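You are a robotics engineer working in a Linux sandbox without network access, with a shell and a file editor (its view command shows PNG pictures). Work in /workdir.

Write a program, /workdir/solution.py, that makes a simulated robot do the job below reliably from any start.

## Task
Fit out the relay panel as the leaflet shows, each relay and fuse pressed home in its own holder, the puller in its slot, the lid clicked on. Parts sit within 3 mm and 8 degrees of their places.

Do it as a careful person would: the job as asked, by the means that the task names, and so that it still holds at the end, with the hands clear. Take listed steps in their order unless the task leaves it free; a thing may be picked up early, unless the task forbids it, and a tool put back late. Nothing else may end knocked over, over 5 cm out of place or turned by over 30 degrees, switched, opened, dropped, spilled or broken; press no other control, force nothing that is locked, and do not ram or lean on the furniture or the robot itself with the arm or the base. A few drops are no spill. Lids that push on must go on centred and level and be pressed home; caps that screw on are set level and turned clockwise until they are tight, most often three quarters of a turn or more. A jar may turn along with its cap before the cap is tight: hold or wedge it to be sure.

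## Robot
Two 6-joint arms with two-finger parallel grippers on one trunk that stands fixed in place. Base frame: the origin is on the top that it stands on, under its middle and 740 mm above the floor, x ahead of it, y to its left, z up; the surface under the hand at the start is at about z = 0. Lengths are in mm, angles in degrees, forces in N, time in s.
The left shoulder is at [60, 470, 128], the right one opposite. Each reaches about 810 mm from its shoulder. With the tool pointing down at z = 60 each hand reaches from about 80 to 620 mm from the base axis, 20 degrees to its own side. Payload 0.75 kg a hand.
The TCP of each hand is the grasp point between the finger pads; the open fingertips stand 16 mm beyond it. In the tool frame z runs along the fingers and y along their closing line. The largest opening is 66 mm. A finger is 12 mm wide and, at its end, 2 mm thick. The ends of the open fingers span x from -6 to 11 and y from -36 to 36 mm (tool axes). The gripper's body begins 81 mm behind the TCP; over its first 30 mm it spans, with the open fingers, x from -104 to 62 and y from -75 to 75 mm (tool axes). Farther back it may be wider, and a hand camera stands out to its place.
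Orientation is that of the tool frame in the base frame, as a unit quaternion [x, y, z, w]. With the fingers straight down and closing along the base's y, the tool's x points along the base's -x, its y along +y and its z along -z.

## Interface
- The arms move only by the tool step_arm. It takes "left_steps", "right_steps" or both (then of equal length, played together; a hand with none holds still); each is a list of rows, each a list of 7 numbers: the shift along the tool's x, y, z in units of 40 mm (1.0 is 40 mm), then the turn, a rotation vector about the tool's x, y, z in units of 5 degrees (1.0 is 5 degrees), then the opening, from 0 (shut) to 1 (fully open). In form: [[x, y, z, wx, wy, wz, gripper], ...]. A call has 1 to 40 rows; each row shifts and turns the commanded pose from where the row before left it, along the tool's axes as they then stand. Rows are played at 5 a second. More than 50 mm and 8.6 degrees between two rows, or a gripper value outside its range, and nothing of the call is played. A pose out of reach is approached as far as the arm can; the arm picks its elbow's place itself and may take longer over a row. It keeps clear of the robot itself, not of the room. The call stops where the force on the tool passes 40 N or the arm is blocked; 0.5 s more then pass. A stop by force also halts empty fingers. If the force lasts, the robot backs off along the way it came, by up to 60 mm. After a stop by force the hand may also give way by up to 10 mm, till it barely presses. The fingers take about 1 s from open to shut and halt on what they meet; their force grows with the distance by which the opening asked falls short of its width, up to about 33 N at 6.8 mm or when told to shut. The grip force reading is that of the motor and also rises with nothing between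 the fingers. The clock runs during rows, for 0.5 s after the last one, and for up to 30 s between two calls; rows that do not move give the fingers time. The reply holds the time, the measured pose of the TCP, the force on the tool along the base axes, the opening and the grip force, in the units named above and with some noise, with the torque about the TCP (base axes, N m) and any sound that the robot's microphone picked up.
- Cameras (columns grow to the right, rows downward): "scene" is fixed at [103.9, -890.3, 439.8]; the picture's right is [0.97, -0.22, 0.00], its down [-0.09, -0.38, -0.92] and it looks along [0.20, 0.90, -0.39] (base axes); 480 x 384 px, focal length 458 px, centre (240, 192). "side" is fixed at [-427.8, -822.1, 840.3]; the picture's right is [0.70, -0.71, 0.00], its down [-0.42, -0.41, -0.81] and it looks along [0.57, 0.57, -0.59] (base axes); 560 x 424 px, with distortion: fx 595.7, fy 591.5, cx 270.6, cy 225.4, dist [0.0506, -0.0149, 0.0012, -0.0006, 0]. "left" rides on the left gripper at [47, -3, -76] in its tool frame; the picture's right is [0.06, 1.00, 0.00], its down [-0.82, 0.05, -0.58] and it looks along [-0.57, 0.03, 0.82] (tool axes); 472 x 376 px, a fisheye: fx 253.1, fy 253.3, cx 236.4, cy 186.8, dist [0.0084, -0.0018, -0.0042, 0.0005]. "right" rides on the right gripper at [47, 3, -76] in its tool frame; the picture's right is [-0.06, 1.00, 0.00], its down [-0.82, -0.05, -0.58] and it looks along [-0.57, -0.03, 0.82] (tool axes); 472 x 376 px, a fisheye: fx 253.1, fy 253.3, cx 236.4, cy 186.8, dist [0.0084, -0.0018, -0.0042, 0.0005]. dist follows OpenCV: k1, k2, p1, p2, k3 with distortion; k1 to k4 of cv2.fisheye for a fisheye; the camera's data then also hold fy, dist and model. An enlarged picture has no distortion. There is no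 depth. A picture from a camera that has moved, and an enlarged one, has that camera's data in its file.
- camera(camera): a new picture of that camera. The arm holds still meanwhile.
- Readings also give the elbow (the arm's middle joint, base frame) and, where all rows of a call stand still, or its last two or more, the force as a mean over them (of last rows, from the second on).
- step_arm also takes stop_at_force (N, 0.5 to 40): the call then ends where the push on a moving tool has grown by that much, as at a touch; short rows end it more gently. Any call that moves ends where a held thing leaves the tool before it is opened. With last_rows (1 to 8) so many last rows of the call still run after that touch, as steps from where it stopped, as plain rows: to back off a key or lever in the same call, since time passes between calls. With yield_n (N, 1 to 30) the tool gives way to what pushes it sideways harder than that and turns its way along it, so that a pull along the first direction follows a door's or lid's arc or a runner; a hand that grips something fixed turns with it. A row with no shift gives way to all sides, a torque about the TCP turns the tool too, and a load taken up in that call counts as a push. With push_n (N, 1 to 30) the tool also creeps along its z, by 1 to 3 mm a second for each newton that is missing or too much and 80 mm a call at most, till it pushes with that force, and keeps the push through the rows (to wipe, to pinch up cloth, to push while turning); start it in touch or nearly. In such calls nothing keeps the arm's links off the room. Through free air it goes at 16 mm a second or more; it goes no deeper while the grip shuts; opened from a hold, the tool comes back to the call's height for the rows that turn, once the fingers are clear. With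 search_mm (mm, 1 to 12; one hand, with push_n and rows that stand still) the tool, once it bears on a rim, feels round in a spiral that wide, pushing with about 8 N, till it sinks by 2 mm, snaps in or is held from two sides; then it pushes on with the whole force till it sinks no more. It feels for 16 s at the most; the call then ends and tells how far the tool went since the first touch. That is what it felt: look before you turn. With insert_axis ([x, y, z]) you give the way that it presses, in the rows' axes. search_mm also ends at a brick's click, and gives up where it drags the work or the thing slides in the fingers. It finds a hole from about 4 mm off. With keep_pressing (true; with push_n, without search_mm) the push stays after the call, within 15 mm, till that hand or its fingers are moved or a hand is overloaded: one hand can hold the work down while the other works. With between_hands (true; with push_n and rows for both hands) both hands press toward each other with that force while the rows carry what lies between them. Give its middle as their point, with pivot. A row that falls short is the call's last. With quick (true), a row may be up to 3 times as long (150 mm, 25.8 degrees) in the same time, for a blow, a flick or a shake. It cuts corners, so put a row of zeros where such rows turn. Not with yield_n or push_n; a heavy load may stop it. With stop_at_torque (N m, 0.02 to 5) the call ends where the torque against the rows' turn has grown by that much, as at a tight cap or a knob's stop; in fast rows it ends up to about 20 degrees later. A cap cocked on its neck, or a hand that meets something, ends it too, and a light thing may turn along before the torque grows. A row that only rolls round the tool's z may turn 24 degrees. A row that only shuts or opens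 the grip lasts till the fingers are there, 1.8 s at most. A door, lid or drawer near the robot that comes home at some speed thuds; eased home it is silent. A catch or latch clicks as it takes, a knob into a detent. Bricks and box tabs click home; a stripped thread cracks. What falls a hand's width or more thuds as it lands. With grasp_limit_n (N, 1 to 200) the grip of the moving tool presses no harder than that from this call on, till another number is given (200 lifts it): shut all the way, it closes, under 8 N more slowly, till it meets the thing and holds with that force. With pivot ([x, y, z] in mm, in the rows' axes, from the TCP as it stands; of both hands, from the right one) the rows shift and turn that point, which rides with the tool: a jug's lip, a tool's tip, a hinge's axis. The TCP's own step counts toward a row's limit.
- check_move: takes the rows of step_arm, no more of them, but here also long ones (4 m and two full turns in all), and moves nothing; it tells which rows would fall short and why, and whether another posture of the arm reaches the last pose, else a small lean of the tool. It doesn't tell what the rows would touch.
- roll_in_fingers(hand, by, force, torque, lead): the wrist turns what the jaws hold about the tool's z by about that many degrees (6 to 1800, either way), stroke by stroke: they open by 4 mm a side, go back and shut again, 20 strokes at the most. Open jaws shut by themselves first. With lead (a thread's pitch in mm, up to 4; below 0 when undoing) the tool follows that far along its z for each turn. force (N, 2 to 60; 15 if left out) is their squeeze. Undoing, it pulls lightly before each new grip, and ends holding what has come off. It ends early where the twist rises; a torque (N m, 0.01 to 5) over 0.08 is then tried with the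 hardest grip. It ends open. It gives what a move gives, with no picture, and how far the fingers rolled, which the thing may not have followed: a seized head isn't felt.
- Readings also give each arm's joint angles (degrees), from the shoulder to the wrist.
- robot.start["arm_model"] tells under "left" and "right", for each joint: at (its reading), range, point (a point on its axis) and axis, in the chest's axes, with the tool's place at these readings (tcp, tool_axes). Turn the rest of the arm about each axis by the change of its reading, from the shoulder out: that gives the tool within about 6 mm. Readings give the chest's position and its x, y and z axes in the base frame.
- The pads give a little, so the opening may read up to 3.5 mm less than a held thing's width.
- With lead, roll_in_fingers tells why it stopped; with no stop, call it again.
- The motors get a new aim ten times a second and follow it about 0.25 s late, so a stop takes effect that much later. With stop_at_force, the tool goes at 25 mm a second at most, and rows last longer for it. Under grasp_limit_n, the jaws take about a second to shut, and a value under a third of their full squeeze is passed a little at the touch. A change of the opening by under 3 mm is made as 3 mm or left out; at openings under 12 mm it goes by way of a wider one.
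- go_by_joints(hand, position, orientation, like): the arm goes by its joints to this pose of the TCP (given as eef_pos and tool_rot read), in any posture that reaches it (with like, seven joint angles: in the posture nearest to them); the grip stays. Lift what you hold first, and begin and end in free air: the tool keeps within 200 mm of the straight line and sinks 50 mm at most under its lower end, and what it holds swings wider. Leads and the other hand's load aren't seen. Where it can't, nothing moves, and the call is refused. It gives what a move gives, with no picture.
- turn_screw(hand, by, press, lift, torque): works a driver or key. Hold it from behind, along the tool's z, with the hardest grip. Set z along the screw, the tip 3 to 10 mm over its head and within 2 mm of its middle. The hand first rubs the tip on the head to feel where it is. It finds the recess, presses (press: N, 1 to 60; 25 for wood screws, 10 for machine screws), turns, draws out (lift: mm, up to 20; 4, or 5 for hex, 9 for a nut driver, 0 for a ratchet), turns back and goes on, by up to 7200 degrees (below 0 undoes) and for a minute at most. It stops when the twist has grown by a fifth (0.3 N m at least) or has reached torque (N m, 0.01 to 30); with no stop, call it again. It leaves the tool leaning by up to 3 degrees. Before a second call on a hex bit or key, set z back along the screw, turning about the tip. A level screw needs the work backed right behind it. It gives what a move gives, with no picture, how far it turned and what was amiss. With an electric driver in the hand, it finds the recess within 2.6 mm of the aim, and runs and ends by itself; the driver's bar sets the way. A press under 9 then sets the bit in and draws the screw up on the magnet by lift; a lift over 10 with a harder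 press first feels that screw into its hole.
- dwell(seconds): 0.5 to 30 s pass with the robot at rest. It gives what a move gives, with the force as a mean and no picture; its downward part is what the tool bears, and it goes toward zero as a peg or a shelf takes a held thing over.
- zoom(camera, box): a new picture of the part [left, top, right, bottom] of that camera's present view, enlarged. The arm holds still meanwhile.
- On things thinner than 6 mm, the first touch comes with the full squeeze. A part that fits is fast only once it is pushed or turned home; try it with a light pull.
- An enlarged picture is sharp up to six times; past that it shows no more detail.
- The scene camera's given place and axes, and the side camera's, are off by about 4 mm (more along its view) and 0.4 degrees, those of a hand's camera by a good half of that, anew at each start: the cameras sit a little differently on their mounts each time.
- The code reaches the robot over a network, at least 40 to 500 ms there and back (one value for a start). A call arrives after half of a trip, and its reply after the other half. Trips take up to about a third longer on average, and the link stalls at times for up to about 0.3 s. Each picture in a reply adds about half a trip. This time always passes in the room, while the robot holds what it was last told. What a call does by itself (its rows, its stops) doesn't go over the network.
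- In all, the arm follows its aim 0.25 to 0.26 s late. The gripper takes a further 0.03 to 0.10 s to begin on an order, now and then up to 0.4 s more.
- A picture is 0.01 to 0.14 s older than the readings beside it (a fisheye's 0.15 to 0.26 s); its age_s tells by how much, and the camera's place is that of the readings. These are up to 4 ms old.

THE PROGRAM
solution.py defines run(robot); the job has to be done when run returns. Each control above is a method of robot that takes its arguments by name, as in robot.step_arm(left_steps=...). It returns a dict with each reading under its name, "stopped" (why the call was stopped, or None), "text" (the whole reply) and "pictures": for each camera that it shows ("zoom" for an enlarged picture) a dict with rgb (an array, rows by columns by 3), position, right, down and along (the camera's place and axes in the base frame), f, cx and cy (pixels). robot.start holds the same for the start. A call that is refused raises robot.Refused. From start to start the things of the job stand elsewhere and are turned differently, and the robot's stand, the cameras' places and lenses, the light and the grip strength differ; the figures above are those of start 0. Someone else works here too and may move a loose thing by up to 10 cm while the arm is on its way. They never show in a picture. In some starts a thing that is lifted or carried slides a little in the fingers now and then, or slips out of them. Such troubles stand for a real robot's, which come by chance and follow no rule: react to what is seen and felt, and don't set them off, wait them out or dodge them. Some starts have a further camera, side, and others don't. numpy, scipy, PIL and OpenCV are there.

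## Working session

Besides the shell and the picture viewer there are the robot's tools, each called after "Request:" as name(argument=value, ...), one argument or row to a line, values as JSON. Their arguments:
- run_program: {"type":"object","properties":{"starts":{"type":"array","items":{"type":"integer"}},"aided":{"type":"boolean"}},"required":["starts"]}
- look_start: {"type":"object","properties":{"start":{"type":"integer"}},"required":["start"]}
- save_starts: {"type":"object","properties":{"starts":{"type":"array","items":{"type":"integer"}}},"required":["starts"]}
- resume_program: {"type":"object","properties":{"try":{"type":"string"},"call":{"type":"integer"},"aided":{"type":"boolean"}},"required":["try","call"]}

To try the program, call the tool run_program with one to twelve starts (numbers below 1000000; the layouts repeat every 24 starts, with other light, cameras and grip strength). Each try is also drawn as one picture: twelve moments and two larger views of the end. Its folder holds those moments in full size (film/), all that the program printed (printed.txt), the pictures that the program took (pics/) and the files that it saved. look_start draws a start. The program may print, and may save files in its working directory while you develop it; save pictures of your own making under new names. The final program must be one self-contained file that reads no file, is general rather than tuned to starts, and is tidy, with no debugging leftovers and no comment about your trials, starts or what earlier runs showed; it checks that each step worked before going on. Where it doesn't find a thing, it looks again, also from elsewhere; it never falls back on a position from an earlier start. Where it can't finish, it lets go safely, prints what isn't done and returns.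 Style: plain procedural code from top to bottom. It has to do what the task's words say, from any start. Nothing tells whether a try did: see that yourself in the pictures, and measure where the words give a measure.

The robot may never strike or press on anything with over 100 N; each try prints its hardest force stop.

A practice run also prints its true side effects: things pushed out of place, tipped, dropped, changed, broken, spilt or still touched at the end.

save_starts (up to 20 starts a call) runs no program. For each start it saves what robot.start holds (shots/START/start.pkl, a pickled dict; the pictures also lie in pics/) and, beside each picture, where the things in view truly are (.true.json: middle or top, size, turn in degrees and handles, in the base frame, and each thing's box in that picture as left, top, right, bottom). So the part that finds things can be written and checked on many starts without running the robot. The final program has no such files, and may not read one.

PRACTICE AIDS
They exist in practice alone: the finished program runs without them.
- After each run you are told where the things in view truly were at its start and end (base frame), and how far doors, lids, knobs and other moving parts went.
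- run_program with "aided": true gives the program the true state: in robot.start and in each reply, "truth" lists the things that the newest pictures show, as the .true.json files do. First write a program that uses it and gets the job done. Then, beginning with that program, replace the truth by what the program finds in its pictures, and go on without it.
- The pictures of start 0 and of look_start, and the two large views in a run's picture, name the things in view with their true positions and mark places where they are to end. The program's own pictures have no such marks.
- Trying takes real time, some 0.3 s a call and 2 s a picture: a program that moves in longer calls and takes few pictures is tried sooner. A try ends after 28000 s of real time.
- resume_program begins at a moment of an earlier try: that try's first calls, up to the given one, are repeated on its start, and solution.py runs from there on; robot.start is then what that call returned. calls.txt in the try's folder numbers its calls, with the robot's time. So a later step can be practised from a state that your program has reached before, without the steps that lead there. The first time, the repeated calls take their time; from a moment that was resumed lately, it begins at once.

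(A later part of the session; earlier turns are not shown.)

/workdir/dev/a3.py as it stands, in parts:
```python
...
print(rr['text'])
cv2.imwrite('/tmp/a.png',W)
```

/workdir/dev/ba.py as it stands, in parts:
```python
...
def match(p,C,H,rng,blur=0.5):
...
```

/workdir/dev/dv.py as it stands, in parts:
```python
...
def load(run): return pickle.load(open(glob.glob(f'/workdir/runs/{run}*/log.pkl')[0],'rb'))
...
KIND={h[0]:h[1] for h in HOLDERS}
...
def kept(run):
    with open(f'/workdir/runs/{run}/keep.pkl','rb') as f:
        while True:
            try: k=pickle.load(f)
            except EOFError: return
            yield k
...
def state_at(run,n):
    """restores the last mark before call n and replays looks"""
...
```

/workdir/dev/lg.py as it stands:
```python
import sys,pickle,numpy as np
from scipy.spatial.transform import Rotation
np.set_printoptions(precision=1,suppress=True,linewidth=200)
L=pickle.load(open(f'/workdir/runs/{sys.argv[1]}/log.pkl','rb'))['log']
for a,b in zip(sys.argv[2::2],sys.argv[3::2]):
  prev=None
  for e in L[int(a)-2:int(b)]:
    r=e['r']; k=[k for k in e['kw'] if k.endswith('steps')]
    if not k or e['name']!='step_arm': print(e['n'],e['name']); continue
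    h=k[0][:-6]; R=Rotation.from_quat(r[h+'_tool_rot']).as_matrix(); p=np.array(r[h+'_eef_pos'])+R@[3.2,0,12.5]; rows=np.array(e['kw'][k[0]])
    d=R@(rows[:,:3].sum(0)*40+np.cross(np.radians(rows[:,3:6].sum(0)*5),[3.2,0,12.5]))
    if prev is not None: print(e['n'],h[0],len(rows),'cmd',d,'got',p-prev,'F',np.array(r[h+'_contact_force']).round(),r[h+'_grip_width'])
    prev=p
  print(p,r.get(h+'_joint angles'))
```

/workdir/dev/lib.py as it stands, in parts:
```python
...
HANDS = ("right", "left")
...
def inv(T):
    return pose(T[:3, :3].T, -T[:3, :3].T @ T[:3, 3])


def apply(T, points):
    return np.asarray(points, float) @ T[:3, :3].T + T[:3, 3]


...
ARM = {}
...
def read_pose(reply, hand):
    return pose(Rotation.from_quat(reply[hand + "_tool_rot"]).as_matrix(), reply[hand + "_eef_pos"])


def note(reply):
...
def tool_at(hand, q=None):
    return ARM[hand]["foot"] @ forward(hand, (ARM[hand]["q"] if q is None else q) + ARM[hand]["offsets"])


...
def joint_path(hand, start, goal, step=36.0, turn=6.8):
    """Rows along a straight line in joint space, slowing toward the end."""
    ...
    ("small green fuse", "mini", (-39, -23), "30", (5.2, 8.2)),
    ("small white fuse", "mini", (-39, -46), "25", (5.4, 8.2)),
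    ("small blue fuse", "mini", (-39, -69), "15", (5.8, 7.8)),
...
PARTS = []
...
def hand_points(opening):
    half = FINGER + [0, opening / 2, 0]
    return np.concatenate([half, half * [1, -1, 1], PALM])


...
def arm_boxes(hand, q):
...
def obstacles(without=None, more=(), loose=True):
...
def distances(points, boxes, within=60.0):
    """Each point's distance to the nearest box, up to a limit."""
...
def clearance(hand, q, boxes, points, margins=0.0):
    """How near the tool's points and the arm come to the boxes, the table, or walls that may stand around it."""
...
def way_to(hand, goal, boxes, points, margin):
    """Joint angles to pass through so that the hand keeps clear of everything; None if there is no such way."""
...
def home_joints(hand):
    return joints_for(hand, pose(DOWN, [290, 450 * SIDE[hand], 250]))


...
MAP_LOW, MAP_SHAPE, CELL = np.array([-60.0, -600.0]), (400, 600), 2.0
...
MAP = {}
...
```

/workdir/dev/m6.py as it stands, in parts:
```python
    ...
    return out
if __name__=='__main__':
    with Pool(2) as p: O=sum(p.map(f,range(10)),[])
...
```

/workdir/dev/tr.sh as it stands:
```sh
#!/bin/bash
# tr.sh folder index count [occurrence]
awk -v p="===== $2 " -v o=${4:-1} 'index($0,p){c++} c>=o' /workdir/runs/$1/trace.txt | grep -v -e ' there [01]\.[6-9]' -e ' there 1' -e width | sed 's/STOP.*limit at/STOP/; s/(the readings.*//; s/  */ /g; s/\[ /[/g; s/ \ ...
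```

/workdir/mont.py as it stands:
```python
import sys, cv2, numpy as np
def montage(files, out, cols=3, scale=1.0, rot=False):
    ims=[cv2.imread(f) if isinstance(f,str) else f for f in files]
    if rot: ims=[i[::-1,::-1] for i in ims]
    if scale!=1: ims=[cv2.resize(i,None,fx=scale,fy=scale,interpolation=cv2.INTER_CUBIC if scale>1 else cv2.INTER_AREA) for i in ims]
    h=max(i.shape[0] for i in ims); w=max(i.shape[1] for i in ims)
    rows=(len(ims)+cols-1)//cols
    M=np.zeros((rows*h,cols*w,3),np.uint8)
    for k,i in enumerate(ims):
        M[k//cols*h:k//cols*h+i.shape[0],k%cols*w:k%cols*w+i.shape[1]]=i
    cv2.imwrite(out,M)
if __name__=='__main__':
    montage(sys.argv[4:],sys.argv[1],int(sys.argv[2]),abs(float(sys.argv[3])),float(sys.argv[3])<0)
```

```bash
cd /workdir/dev; python3 - <<'EOF'
from dv import *
st=pickle.load(open('/workdir/shots/0/start.pkl','rb'))
import re; print(re.findall(r"'range': (\[[^\]]*\])",str(st['arm_model']['left'])))
L=pickle.load(open('/workdir/runs/033_start10/log.pkl','rb'))['log']
for e in L:
    if e['n'] in (775,777): print(e['r']['text'].split('chest axes')[1][-400:]); print(e['r']['text'][:420].replace('\n',' '))
EOF
./tr.sh 033_start10 6 16; python3 lg.py 033_start10 768 779
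```

```text
['[[-175.0, 175.0]']
: [[1.0, 0.0, 0.0], [0.0, 1.0, 0.0], [0.0, 0.0, 1.0]]
clock: 1126.8 left_eef_pos: [293.3, 67.4, 100.4] left_tool_rot: [0.655, 0.726, -0.19, -0.089] left_contact_force: [1.7, 24.0, 0.0] left_wrist_torque: [-1.37, 0.41, -0.63] left_grip_width: 64.8 left_gripper_force: 0.0 left_joint angles: [50.2, 28.1, 0.0, 77.8, 23.3, 82.2, -38.8] left_elbow: [184.0, 321.1, 365.0] left hand out of reach, approached as far as the arm can: row 7 (row 7: the arm would meet the other arm; s
: [[1.0, 0.0, 0.0], [0.0, 1.0, 0.0], [0.0, 0.0, 1.0]]
clock: 1129.1 left_eef_pos: [286.2, 83.5, 101.9] left_tool_rot: [0.619, 0.755, -0.128, -0.176] left_contact_force: [5.1, 19.4, 2.7] left_wrist_torque: [-1.38, 0.49, -0.4] left_grip_width: 64.8 left_gripper_force: 0.1 left_joint angles: [51.5, 31.6, 0.0, 71.9, 18.5, 93.7, -28.8] left_elbow: [189.1, 307.0, 352.9] left hand out of reach, approached as far as the arm can: row 3 (row 3: the arm would meet the other arm; s
675 ===== 6 large orange fuse
679 see maxi orange 1.39 0.37 [398.2 -25.2 4.8]
679 move right 8.89 1.32 0 [270. -231.3 21.4]
690 take right True [-0.4 -0.1 0.1] 39.20
706 see maxi orange 1.29 0.34 [269.3 -231.1 21.9]
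706 direct right 2.52 63
721 take right True [-0.6 0.3 2.] 39.20
728 inspect True 0.99 [-0.1 0.6 0.9 -0.8 -0.2 0.2] [0.3 0.2 0.1]
733 hover 4 [0.2 -0.4 16.2] [-0.1 0. 0.1]
740 work [0.1, 0.6, -0.1, 4.3] [0.4, 0.3, 0.0, 8.3] [0.4, 0.3, 0.1, 12.0]
744 inspect True 1.06 [-0.1 0.1 0.2 0.1 -0.1 0.1] [0.4 0. 0.1]
757 hover 12 [0.1 -0.4 13.2] [-0.4 -0.2 -0.2]
771 work [0.1, -0.5, 2.4, 4.0] [-0.4, -0.6, 4.0, 6.6] [-0.6, -0.9, 6.4, 8.5] [-0.5, -0.5, 7.7, 11.5] [-0.5, -0.7, 10.3, 13.9] [-0.3, -0.7, 10.6, 19.6]
772 SOUND heard: snap
774 ===== 7 large red fuse
775 STOP left_steps None clock: 1126.8 left_eef_pos: [293.3, 67.4, 100.4] left_tool_rot: [0.655, 0.726, -0.19, -0.089] left_contact_force: [1.7, 24.0,
768 r 1 cmd [-1.8 -2.1 -6.9] got [ 0.3 -0.2 -2.4] F [1. 2. 8.] 27.9
769 r 1 cmd [-1.9 -2.  -6.9] got [-0.3  0.1 -1.3] F [ 1. -1. 12.] 27.9
770 r 1 cmd [-1.6 -2.1 -6.7] got [ 0.2 -0.1 -2.5] F [ 1.  4. 14.] 27.9
771 r 1 cmd [-1.7 -2.1 -6.8] got [ 0.   0.2 -0.3] F [ 2.  6. 20.] 27.9
772 r 2 cmd [14.5 10.1 29.6] got [ 0.1  0.1 -1.7] F [-2. -3.  3.] 27.9
773 r 1 cmd [0. 0. 0.] got [ 0.8 -0.6 -1.3] F [-2. -4.  2.] 35.0
774 r 5 cmd [-4.3  8.4 51.3] got [-0.7  1.7 36.7] F [-0. -0. -4.] 35.0
775 l 22 cmd [-185.2  -29.4  -20.5] got [-0.4 68.3 11.1] F [ 2. 24.  0.] 64.8
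776 go_by_joints
777 l 10 cmd [-129.3   -8.     5.8] got [-7.8 18.4  2.3] F [ 5. 19.  3.] 64.8
778 go_by_joints
779 l 8 cmd [-99.8 -16.2  -6.4] got [-9.  11.8  3.9] F [ 8. 15.  8.] 64.8
[271.4  98.8  94.8] [55.0, 32.2, 0.0, 69.8, 11.4, 99.2, -28.6]
```

```bash
cd /workdir/dev; python3 - <<'EOF'
from dv import *
K,L=state_at('033_start10',774)
for n in (724,725,726,771,774,775,776,777,779,783,790,800,820):
    r=L[n-1]['r']
    if 'left_eef_pos' not in r: print(n,L[n-1]['name']); continue
    print(n,L[n-1]['name'],list(L[n-1]['kw'])[0],*[f"\n   {h[0]} tcp {r[h+'_eef_pos']} z {read_pose(r,h)[:3,2].round(2)} x {read_pose(r,h)[:3,0].round(2)} F {r[h+'_contact_force']}" for h in HANDS])
print(L[774]['r']['text'].split('out of reach')[1][:500])
EOF
ls /workdir/runs/033_start10/film /workdir/runs/033_start10/pics | head -20
```

```text
724 step_arm right_steps 
   r tcp [283.5, -0.2, 105.1] z [ 0.41 -0.   -0.91] x [ 0.91 -0.04  0.41] F [0.6, 1.7, 1.6] 
   l tcp [288.2, 456.1, 251.2] z [ 0.01  0.05 -1.  ] x [-1.    0.   -0.01] F [0.9, -0.1, 0.5]
725 step_arm right_steps 
   r tcp [282.9, 0.1, 80.1] z [ 0.41 -0.01 -0.91] x [ 0.91 -0.05  0.41] F [0.7, 1.2, 2.2] 
   l tcp [288.2, 456.1, 251.2] z [ 0.01  0.05 -1.  ] x [-1.    0.   -0.01] F [0.0, 0.6, -0.6]
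726 step_arm left_steps 
   r tcp [282.1, -0.4, 78.8] z [ 0.41 -0.01 -0.91] x [ 0.91 -0.05  0.41] F [0.9, 0.8, 1.4] 
   l tcp [335.8, 84.4, 106.1] z [-0.19 -0.32 -0.93] x [ 0.48  0.79 -0.37] F [-4.3, 3.4, -0.9]
771 step_arm right_steps 
   r tcp [280.5, -0.5, 54.0] z [ 0.4  -0.02 -0.92] x [ 0.92 -0.05  0.4 ] F [1.8, 5.5, 19.6] 
   l tcp [336.2, 81.2, 106.1] z [-0.19 -0.33 -0.92] x [ 0.49  0.78 -0.38] F [-1.0, 0.5, -0.3]
774 step_arm right_steps 
   r tcp [280.7, 0.6, 87.7] z [ 0.4  -0.01 -0.92] x [ 0.92 -0.05  0.4 ] F [-0.3, -0.1, -3.5] 
   l tcp [336.2, 81.2, 106.0] z [-0.19 -0.33 -0.92] x [ 0.49  0.78 -0.38] F [-0.4, 0.9, 0.6]
775 step_arm left_steps 
   r tcp [275.6, -1.2, 88.7] z [ 0.39 -0.02 -0.92] x [ 0.92 -0.04  0.39] F [-4.7, -9.8, -1.3] 
   l tcp [293.3, 67.4, 100.4] z [-0.38 -0.16 -0.91] x [-0.13  0.98 -0.12] F [1.7, 24.0, 0.0]
776 go_by_joints hand 
   r tcp [277.9, 0.7, 89.2] z [ 0.39 -0.01 -0.92] x [ 0.92 -0.05  0.39] F [0.7, -0.1, -2.8] 
   l tcp [295.7, 69.7, 101.0] z [-0.38 -0.16 -0.91] x [-0.13  0.98 -0.12] F [1.3, 4.2, 1.7]
777 step_arm left_steps 
   r tcp [271.3, 1.6, 88.2] z [ 0.38 -0.01 -0.92] x [ 0.92 -0.04  0.38] F [-5.1, -7.6, -3.5] 
   l tcp [286.2, 83.5, 101.9] z [-0.42  0.02 -0.91] x [-0.17  0.98  0.11] F [5.1, 19.4, 2.7]
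779 step_arm left_steps 
   r tcp [256.8, 7.1, 87.1] z [ 0.38 -0.   -0.93] x [ 0.93 -0.01  0.38] F [-8.7, -6.5, -6.9] 
   l tcp [276.2, 93.4, 105.5] z [-0.37  0.18 -0.91] x [-0.07  0.97  0.22] F [7.5, 15.2, 8.3]
783 go_by_joints hand 
   r tcp [255.5, 10.5, 87.8] z [ 0.39  0.01 -0.92] x [ 0.92 -0.    0.39] F [-4.4, -0.3, -2.7] 
   l tcp [277.2, 96.7, 106.0] z [-0.3   0.17 -0.94] x [-0.04  0.98  0.2 ] F [0.7, 2.7, -1.1]
790 step_arm left_steps 
   r tcp [279.4, 2.8, 94.2] z [ 0.4   0.   -0.92] x [ 0.92 -0.05  0.4 ] F [-0.4, 0.8, -0.6] 
   l tcp [271.9, 73.0, 200.3] z [ 0.24 -0.47 -0.85] x [ 0.92 -0.18  0.35] F [-2.0, 4.4, -1.7]
800 step_arm left_steps 
   r tcp [290.2, -442.4, 248.9] z [-0.01  0.05 -1.  ] x [-1.    0.03  0.01] F [3.0, 0.9, 1.1] 
   l tcp [141.2, 81.3, 97.6] z [-0.41  0.14 -0.9 ] x [-0.46  0.82  0.34] F [-3.0, 5.2, -0.6]
820 step_arm right_steps 
   r tcp [382.3, -347.3, 16.1] z [ 0.13 -0.46 -0.88] x [-0.27  0.84 -0.47] F [0.4, -1.0, 2.4] 
   l tcp [288.9, 456.5, 251.1] z [ 0.01  0.05 -1.  ] x [-1.    0.   -0.01] F [0.9, -0.8, 0.1]
, approached as far as the arm can: row 7 (row 7: the arm would meet the other arm; short by 4.0 mm and 2.0 degrees)
right_eef_pos: [275.6, -1.2, 88.7]
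right_tool_rot: [0.98, -0.022, 0.199, 0.008]
right_contact_force: [-4.7, -9.8, -1.3]
right_wrist_torque: [1.46, -0.49, 0.77]
right_grip_width: 32.5
right_gripper_force: 0.0
right_joint angles: [73.8, 30.8, 0.0, 75.1, -23.9, 70.4, -96.2]
right_elbow: [117.0, -272.8, 354.9]
left joints allow a turn about the tool's z of: [30.0, -210.0]
chest positi
/workdir/runs/033_start10/film:
00_0s.png
01_60s.png
02_146s.png
03_252s.png
04_393s.png
05_602s.png
06_926s.png
07_1147s.png
08_1412s.png
09_1738s.png
10_2251s.png
11_2685s.png

/workdir/runs/033_start10/pics:
000_left.json
000_left.png
000_right.json
000_right.png
000_scene.json
```

```bash
cd /workdir/dev; python3 - <<'EOF'
from dv import *
K,L=state_at('033_start10',774)
def gap(n):
    note(L[n-1]['r']); B=arm_boxes('right',ARM['right']['q']); fr=np.array([inv(f) for f,_ in B]); bx=(fr[:,:3,:3],fr[:,:3,3],np.array([h for _,h in B]))
    P=hand_points(66); W=apply(tool_at('left'),P); d=distances(W,bx,200); i=d.argmin()
    print(n,d.min().round(1),P[i],'in right frame',apply(inv(tool_at('right')),W[i]).round(0))
for n in (726,774,775,777,779,783): gap(n)
note(L[773]['r']); bx=obstacles(None,arm_boxes('right',ARM['right']['q']))
route=way_to('left',home_joints('left'),bx,hand_points(66),22); print(len(route))
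print([round(clearance('left',q,bx,hand_points(66))) for a,b in zip([ARM['left']['q']]+route,route) for q in joint_path('left',a,b)])
print(np.degrees(ARM['left']['q']),np.degrees(route))
EOF
```

```text
726 27.2 [-101.  -23.  -96.] in right frame [  80.  -45. -138.]
774 22.2 [-101.  -23.  -96.] in right frame [  76.  -42. -131.]
775 -2.3 [ -8.67 -58.   -52.  ] in right frame [ 28. -58. -85.]
777 -2.5 [-24.6 -56.  -44. ] in right frame [ 25. -40. -76.]
779 -4.0 [-24.6 -56.  -44. ] in right frame [ 22. -41. -75.]
783 -3.6 [ -8.67 -58.   -52.  ] in right frame [ 25. -59. -83.]
1
[45, 56, 56, 60, 60, 60, 60, 60, 60, 60, 60, 60, 60, 60, 60, 60, 60, 60, 60, 60]
[ 45.8   21.47  86.88  23.4   67.01 -84.37] [[  6.28 -24.2  109.64  -2.94  94.47   5.57]]
```

```bash
cd /workdir/dev; ./tr.sh 033_start6 0 24; echo; ./tr.sh 033_start6 2 14; echo; ./tr.sh 033_start6 4 14; echo;  ./tr.sh 033_start6 8 7; ./tr.sh 033_start6 18 7
```

```text
65 ===== 0 black relay
70 see cube black 1.29 0.19 [410. -78.8 13.5]
70 move right 3.31 0.07 0 [366. -132. 14.]
80 take right True [-0.9 -1.5 0.4] 38
99 see cube black 1.40 0.20 [368.2 -129.1 41.5]
99 direct right 1.49 46
101 there 0.40 [0.5 -0.8 1.]
105 see cube black 1.45 0.27 [368.7 -129.3 41.3]
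105 direct right 1.50 46
107 there 0.51 [0. 0.1 0.]
110 take right False [1.3 0.4 20.5] 38
116 see cube black 1.35 0.24 [369.2 -129.3 41.3]
116 move right 3.41 0.54 15 [330. -372. 14.]
119 there 0.40 [-0. -0.1 0.]
123 take right False [0.6 1. 18.6] 38
129 see cube black 1.42 0.21 [369.8 -128.2 41.1]
129 direct right 1.49 46
131 there 0.56 [0.3 -1. 0.3]
136 take right False [1.4 0.5 20.1] 38
142 see cube black 1.36 0.24 [370.6 -128.3 41.4]
142 direct right 1.48 46
144 there 0.57 [0.1 -1. -0.3]
151 take right False [1.2 1.3 20.8] 38
157 see cube black 1.36 0.24 [370.4 -128.2 41.3]

299 ===== 2 grey relay
304 see cube grey 0.11 0.01 [202.5 -413.2 21.8]
306 see cube grey 0.11 0.00 [235.5 -382.4 16.3]
311 see mini white 1.02 0.29 [318.4 519. 2.9]
316 see cube black 1.23 0.11 [370.8 -128.5 40.9]
316 SURVEY
354 see cube grey 0.08 0.00 [228.3 -387.2 15.3]
356 see cube grey 0.13 0.00 [235.4 -376.1 15.]
360 see cube yellow 0.81 0.00 [429. -169.2 -7.]
362 see cube black 0.64 0.01 [371.3 -139.2 14.1]
366 see cube yellow 0.74 0.03 [260.6 -56.6 18.1]
368 see cube yellow 0.56 0.01 [249. -102.9 8.]
368 SURVEY
405 see mini white 0.84 0.04 [322.6 -14.3 33.]

497 ===== 4 small blue relay
502 see micro blue 1.40 0.29 [92.8 46.5 7.9]
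502 move left 5.86 1.38 30 [414. 216. 7.8]
504 there 0.03 [0. 0. -0.]
508 see cube grey 0.18 0.00 [94.6 33.5 16.]
510 see micro blue 0.15 0.00 [61.7 28. -2.5]
510 SURVEY
549 see micro blue 1.33 0.38 [99.2 -5.1 7.1]
549 move left 3.17 1.80 50 [102. -12. 7.8]
560 take left True [-1. 0.8 0.2] 33
574 see micro blue 1.29 0.35 [101.6 -12.1 7.5]
574 move left 3.16 1.67 30 [150. 12. 7.8]
587 take left True [0.1 -0.1 0.6] 33
599 see micro blue 1.28 0.34 [149.7 12.2 8.3]

1098 ===== 8 large green fuse
1102 see maxi green 1.47 0.34 [119.9 127.7 4.4]
1102 move left 2.44 0.86 30 [162. 12. 4.5]
1120 take left True [0.4 -0. 1.] 39.20
1132 see maxi green 1.30 0.35 [161.9 11.9 4.8]
1132 move left 2.16 1.13 30 [162. 0. 4.5]
1143 take left True [-0.1 -0.7 0.7] 39.20
2184 ===== 18 fuse puller
2189 upright puller 0.53 [-0.7 -1.6 -0.2 0. 0. -0.3]
2189 move left 4.43 1.28 15 [174. 48. 18.]
2204 take left True [-0.4 0.3 1.] 22
2216 upright puller 0.70 [-0.5 -1.4 -0.1 -0. 0. -1.1]
2216 move left 3.09 0.99 30 [114. 12. 18.]
2225 take left True [-0.8 0.8 0.4] 22
```

```bash
cd /workdir/dev; ls /workdir/shots /workdir/shots/6/pics; python3 - <<'EOF'
from dv import *
import json
for s in range(12):
    T={}
    for f in glob.glob(f'/workdir/shots/{s}/pics/*.true.json'):
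        J=json.load(open(f)); J=J if isinstance(J,list) else J.get('things',J)
        for t in J: T[(t['name'],tuple(np.round(t['middle'])))]=np.array(t['middle'])
    k=[k for k in kept(f'033_start{s}') if k['name']=='map'][0]['st']
    out=[]
    for (n,_),m in T.items():
        d=min([np.linalg.norm((p['place']-m)[:2]) for p in k['PARTS'] if p['name']==n and p['place'] is not None]+[999])
        if d>14: out.append((n,m.round().tolist(),round(d)))
    print(s,len(T),out)
EOF
```

```text
/workdir/shots:
0
1
10
11
12
13
14
15
16
17
18
19
2
3
4
5
6
7
8
9

/workdir/shots/6/pics:
000_left.json
000_left.png
000_left.true.json
000_right.json
000_right.png
000_right.true.json
000_scene.json
000_scene.png
000_scene.true.json
000_side.json
000_side.png
000_side.true.jsonTraceback (most recent call last):
  File "<stdin>", line 7, in <module>
KeyError: 'middle'
```

```bash
cd /workdir/dev; head -c 400 /workdir/shots/6/pics/000_left.true.json; cat >> dv.py <<'EOF'
import json
def truth(s):
    T={}
    for f in glob.glob(f'/workdir/shots/{s}/pics/*.true.json'):
        J=json.load(open(f)); J=J if isinstance(J,list) else J.get('things',J)
        for t in J:
            m=t.get('middle',t.get('top'))
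            if m is not None: T[(t['name'],tuple(np.round(m)))]=np.array(m)
    return [(n,m) for (n,_),m in T.items()]
EOF
python3 - <<'EOF'
from dv import *
for s in range(12):
    k=[k for k in kept(f'033_start{s}') if k['name']=='map'][0]['st']
    out=[]; T=[t for t in truth(s) if t[0] in KIND]
    for n,m in T:
        d=min([np.linalg.norm((p['place']-m)[:2]) for p in k['PARTS'] if p['name']==n and p['place'] is not None]+[999])
        if d>14: out.append((n,m.round().tolist(),round(d)))
    print(s,len(T),out)
EOF
```

```text
{"time_s": 0.0, "things": [{"name": "fuse puller", "centre": [253.0, 269.0, 22.0], "size": [12.0, 8.0, 36.0], "yaw": -90.0, "tilt": 0, "foot_top_z": [4.0, 40.0], "box": [230, -67, 244, -52]}, {"name": "black relay", "centre": [410.0, -87.0, 14.0], "size": [28.0, 28.0, 35.0], "yaw": -24.0, "tilt": 90, "foot_top_z": [0.0, 28.0], "box": [-15, 83, 15, 121]}, {"name": "yellow relay", "centre": [442.0, 0 0 []
1 0 []
2 0 []
3 0 []
4 0 []
5 0 []
6 0 []
7 0 []
8 0 []
9 0 []
10 0 []
11 0 []
```

```bash
cd /workdir/dev; sed -i "s/t.get('middle',t.get('top'))/t.get('centre')/" dv.py; python3 - <<'EOF'
from dv import *
for s in range(12):
    k=[k for k in kept(f'033_start{s}') if k['name']=='map'][0]['st']
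    out=[]; T=[t for t in truth(s) if t[0] in KIND]
    for n,m in T:
        d=min([np.linalg.norm((p['place']-m)[:2]) for p in k['PARTS'] if p['name']==n and p['place'] is not None]+[999])
        if d>14: out.append((n,m.round().tolist(),round(d)))
    print(s,len(T),out)
ims=[]
for s in (6,1):
    k=[k for k in kept(f'033_start{s}') if k['name']=='map'][0]; im=np.ascontiguousarray(k['map'][::-1,::-1,::-1]); im=cv2.resize(im,None,fx=1.6,fy=1.6,interpolation=cv2.INTER_CUBIC)
    for p in k['st']['PARTS']:
        if p['place'] is not None:
            i,j=(p['place'][:2]-MAP_LOW)/CELL; c=(int((599-j)*1.6),int((399-i)*1.6)); cv2.circle(im,c,15,(0,0,0),1); cv2.putText(im,p['colour'][:3],(c[0]+14,c[1]),0,.35,(0,0,0))
    ims.append(im[130:])
cv2.imwrite('/tmp/a.png',np.vstack(ims))
EOF
```

```text
0 16 [('small blue relay', [378.0, -448.0, 8.0], 113), ('large blue fuse', [412.0, -346.0, 4.0], 109)]
1 16 [('small blue relay', [456.0, 10.0, 8.0], 392), ('large blue fuse', [76.0, -112.0, 4.0], 412)]
2 16 []
3 16 []
4 16 []
5 16 []
6 16 [('grey relay', [361.0, -144.0, 14.0], 285), ('small brown relay', [414.0, -174.0, 8.0], 14), ('small blue relay', [94.0, 46.0, 8.0], 492), ('large blue fuse', [409.0, -321.0, 4.0], 489), ('large red fuse', [388.0, -429.0, 4.0], 15)]
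7 16 [('small blue relay', [142.0, -284.0, 8.0], 163), ('large blue fuse', [299.0, -218.0, 10.0], 185)]
8 16 [('small blue relay', [62.0, -217.0, 8.0], 252), ('large blue fuse', [211.0, -414.0, 4.0], 242)]
9 16 [('grey relay', [415.0, -42.0, 14.0], 16)]
10 16 [('small blue relay', [408.0, -297.0, 8.0], 248), ('large blue fuse', [178.0, -218.0, 4.0], 246)]
11 16 []
```

View /tmp/a.png

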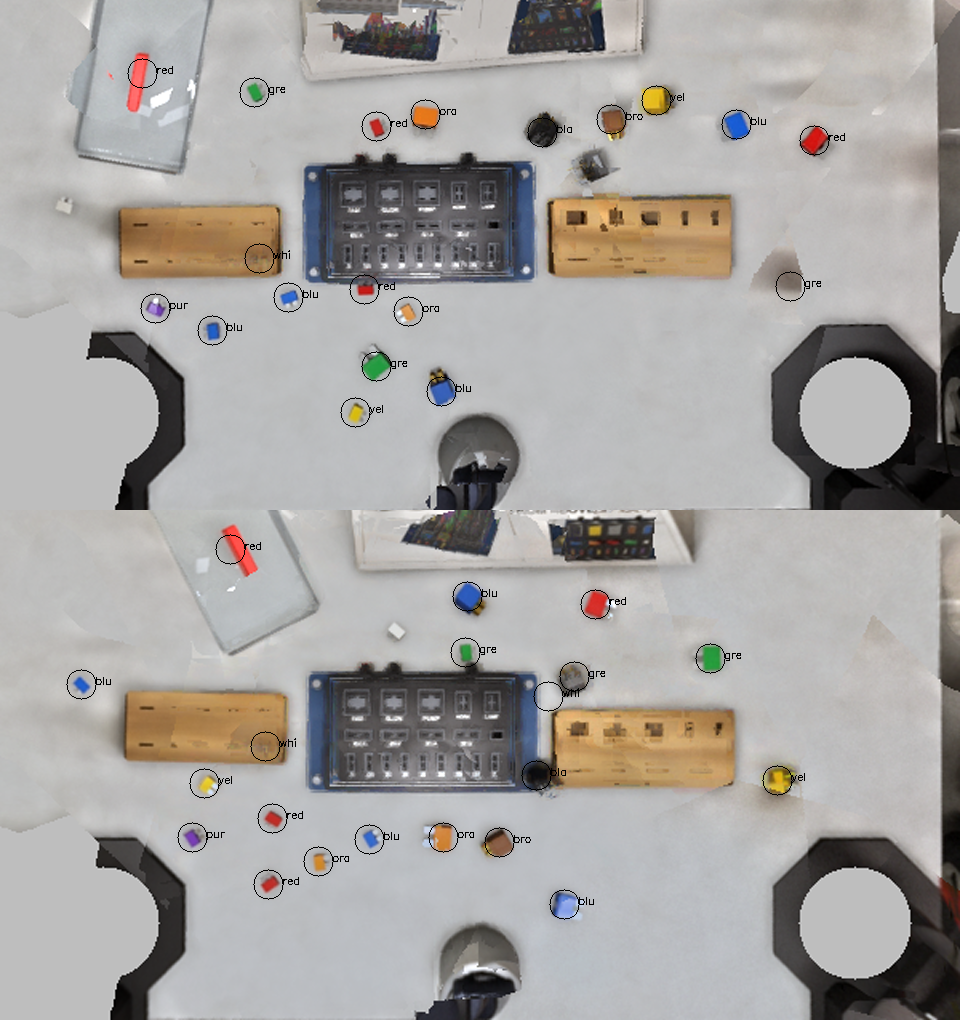

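```bash
cd /workdir/dev; cat > m1.py <<'EOF'
from dv import *
import re
def cases():
    W={}
    for s in range(12):
        for l in open(f'/workdir/runs/033_start{s}/trace.txt'):
            m=re.match(r'\S+ see mini white (\S+) \S+ \[(.*)\]',l)
            if m and float(m.group(1))>.95: W.setdefault(s,np.array(m.group(2).split(),float))
    for d in sorted(glob.glob('/workdir/runs/033_start*')+glob.glob('/workdir/runs/028_start*')):
        s=int(d.split('start')[1]); k=next(k for k in kept(d.split('/')[-1]) if k['name']=='map')
        T=dict(truth(s)); T.setdefault('small white fuse',W.get(s)); yield d.split('/')[-1],k['st'],T
def put(st):
    for k,v in st.items():
        if k=='PARTS': PARTS[:]=[dict(p) for p in v]
        else: getattr(lib,k).update({a:b.astype(np.float32) if getattr(b,'dtype',0)==np.float16 else b for a,b in v.items()})
if __name__=='__main__':
    C=list(cases()); pickle.dump(C,open('/tmp/cases.pkl','wb')); rows=[]
    for name in ('grey relay','small white fuse'):
        a=[];b=[]
        for d,st,T in C:
            if not d.startswith('033'): continue
            put(st); i,j=((T[name][:2]-MAP_LOW)/CELL).round().astype(int); p=[p for p in PARTS if p['name']==name][0]
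            crop=lambda M:cv2.resize(np.ascontiguousarray(np.pad(M,((20,20),(20,20),(0,0)))[i:i+41,j:j+41][::-1,::-1]),(100,100),interpolation=cv2.INTER_NEAREST)
            im=crop(np.uint8(np.clip(MAP['colours'][...,::-1]*190,0,255))); ok=p['place'] is not None and np.linalg.norm((p['place']-T[name])[:2])<18
            cv2.putText(im,d[9:]+('' if ok else ' X'),(2,12),0,.4,(0,0,255)); a.append(im); b.append(crop(np.uint8(np.dstack([MAP['edges']]*3)*255)))
        rows+=[np.hstack(a),np.hstack(b)]
    cv2.imwrite('/tmp/a.png',np.vstack(rows))
EOF
python3 m1.py
```

```text
(no output)
```

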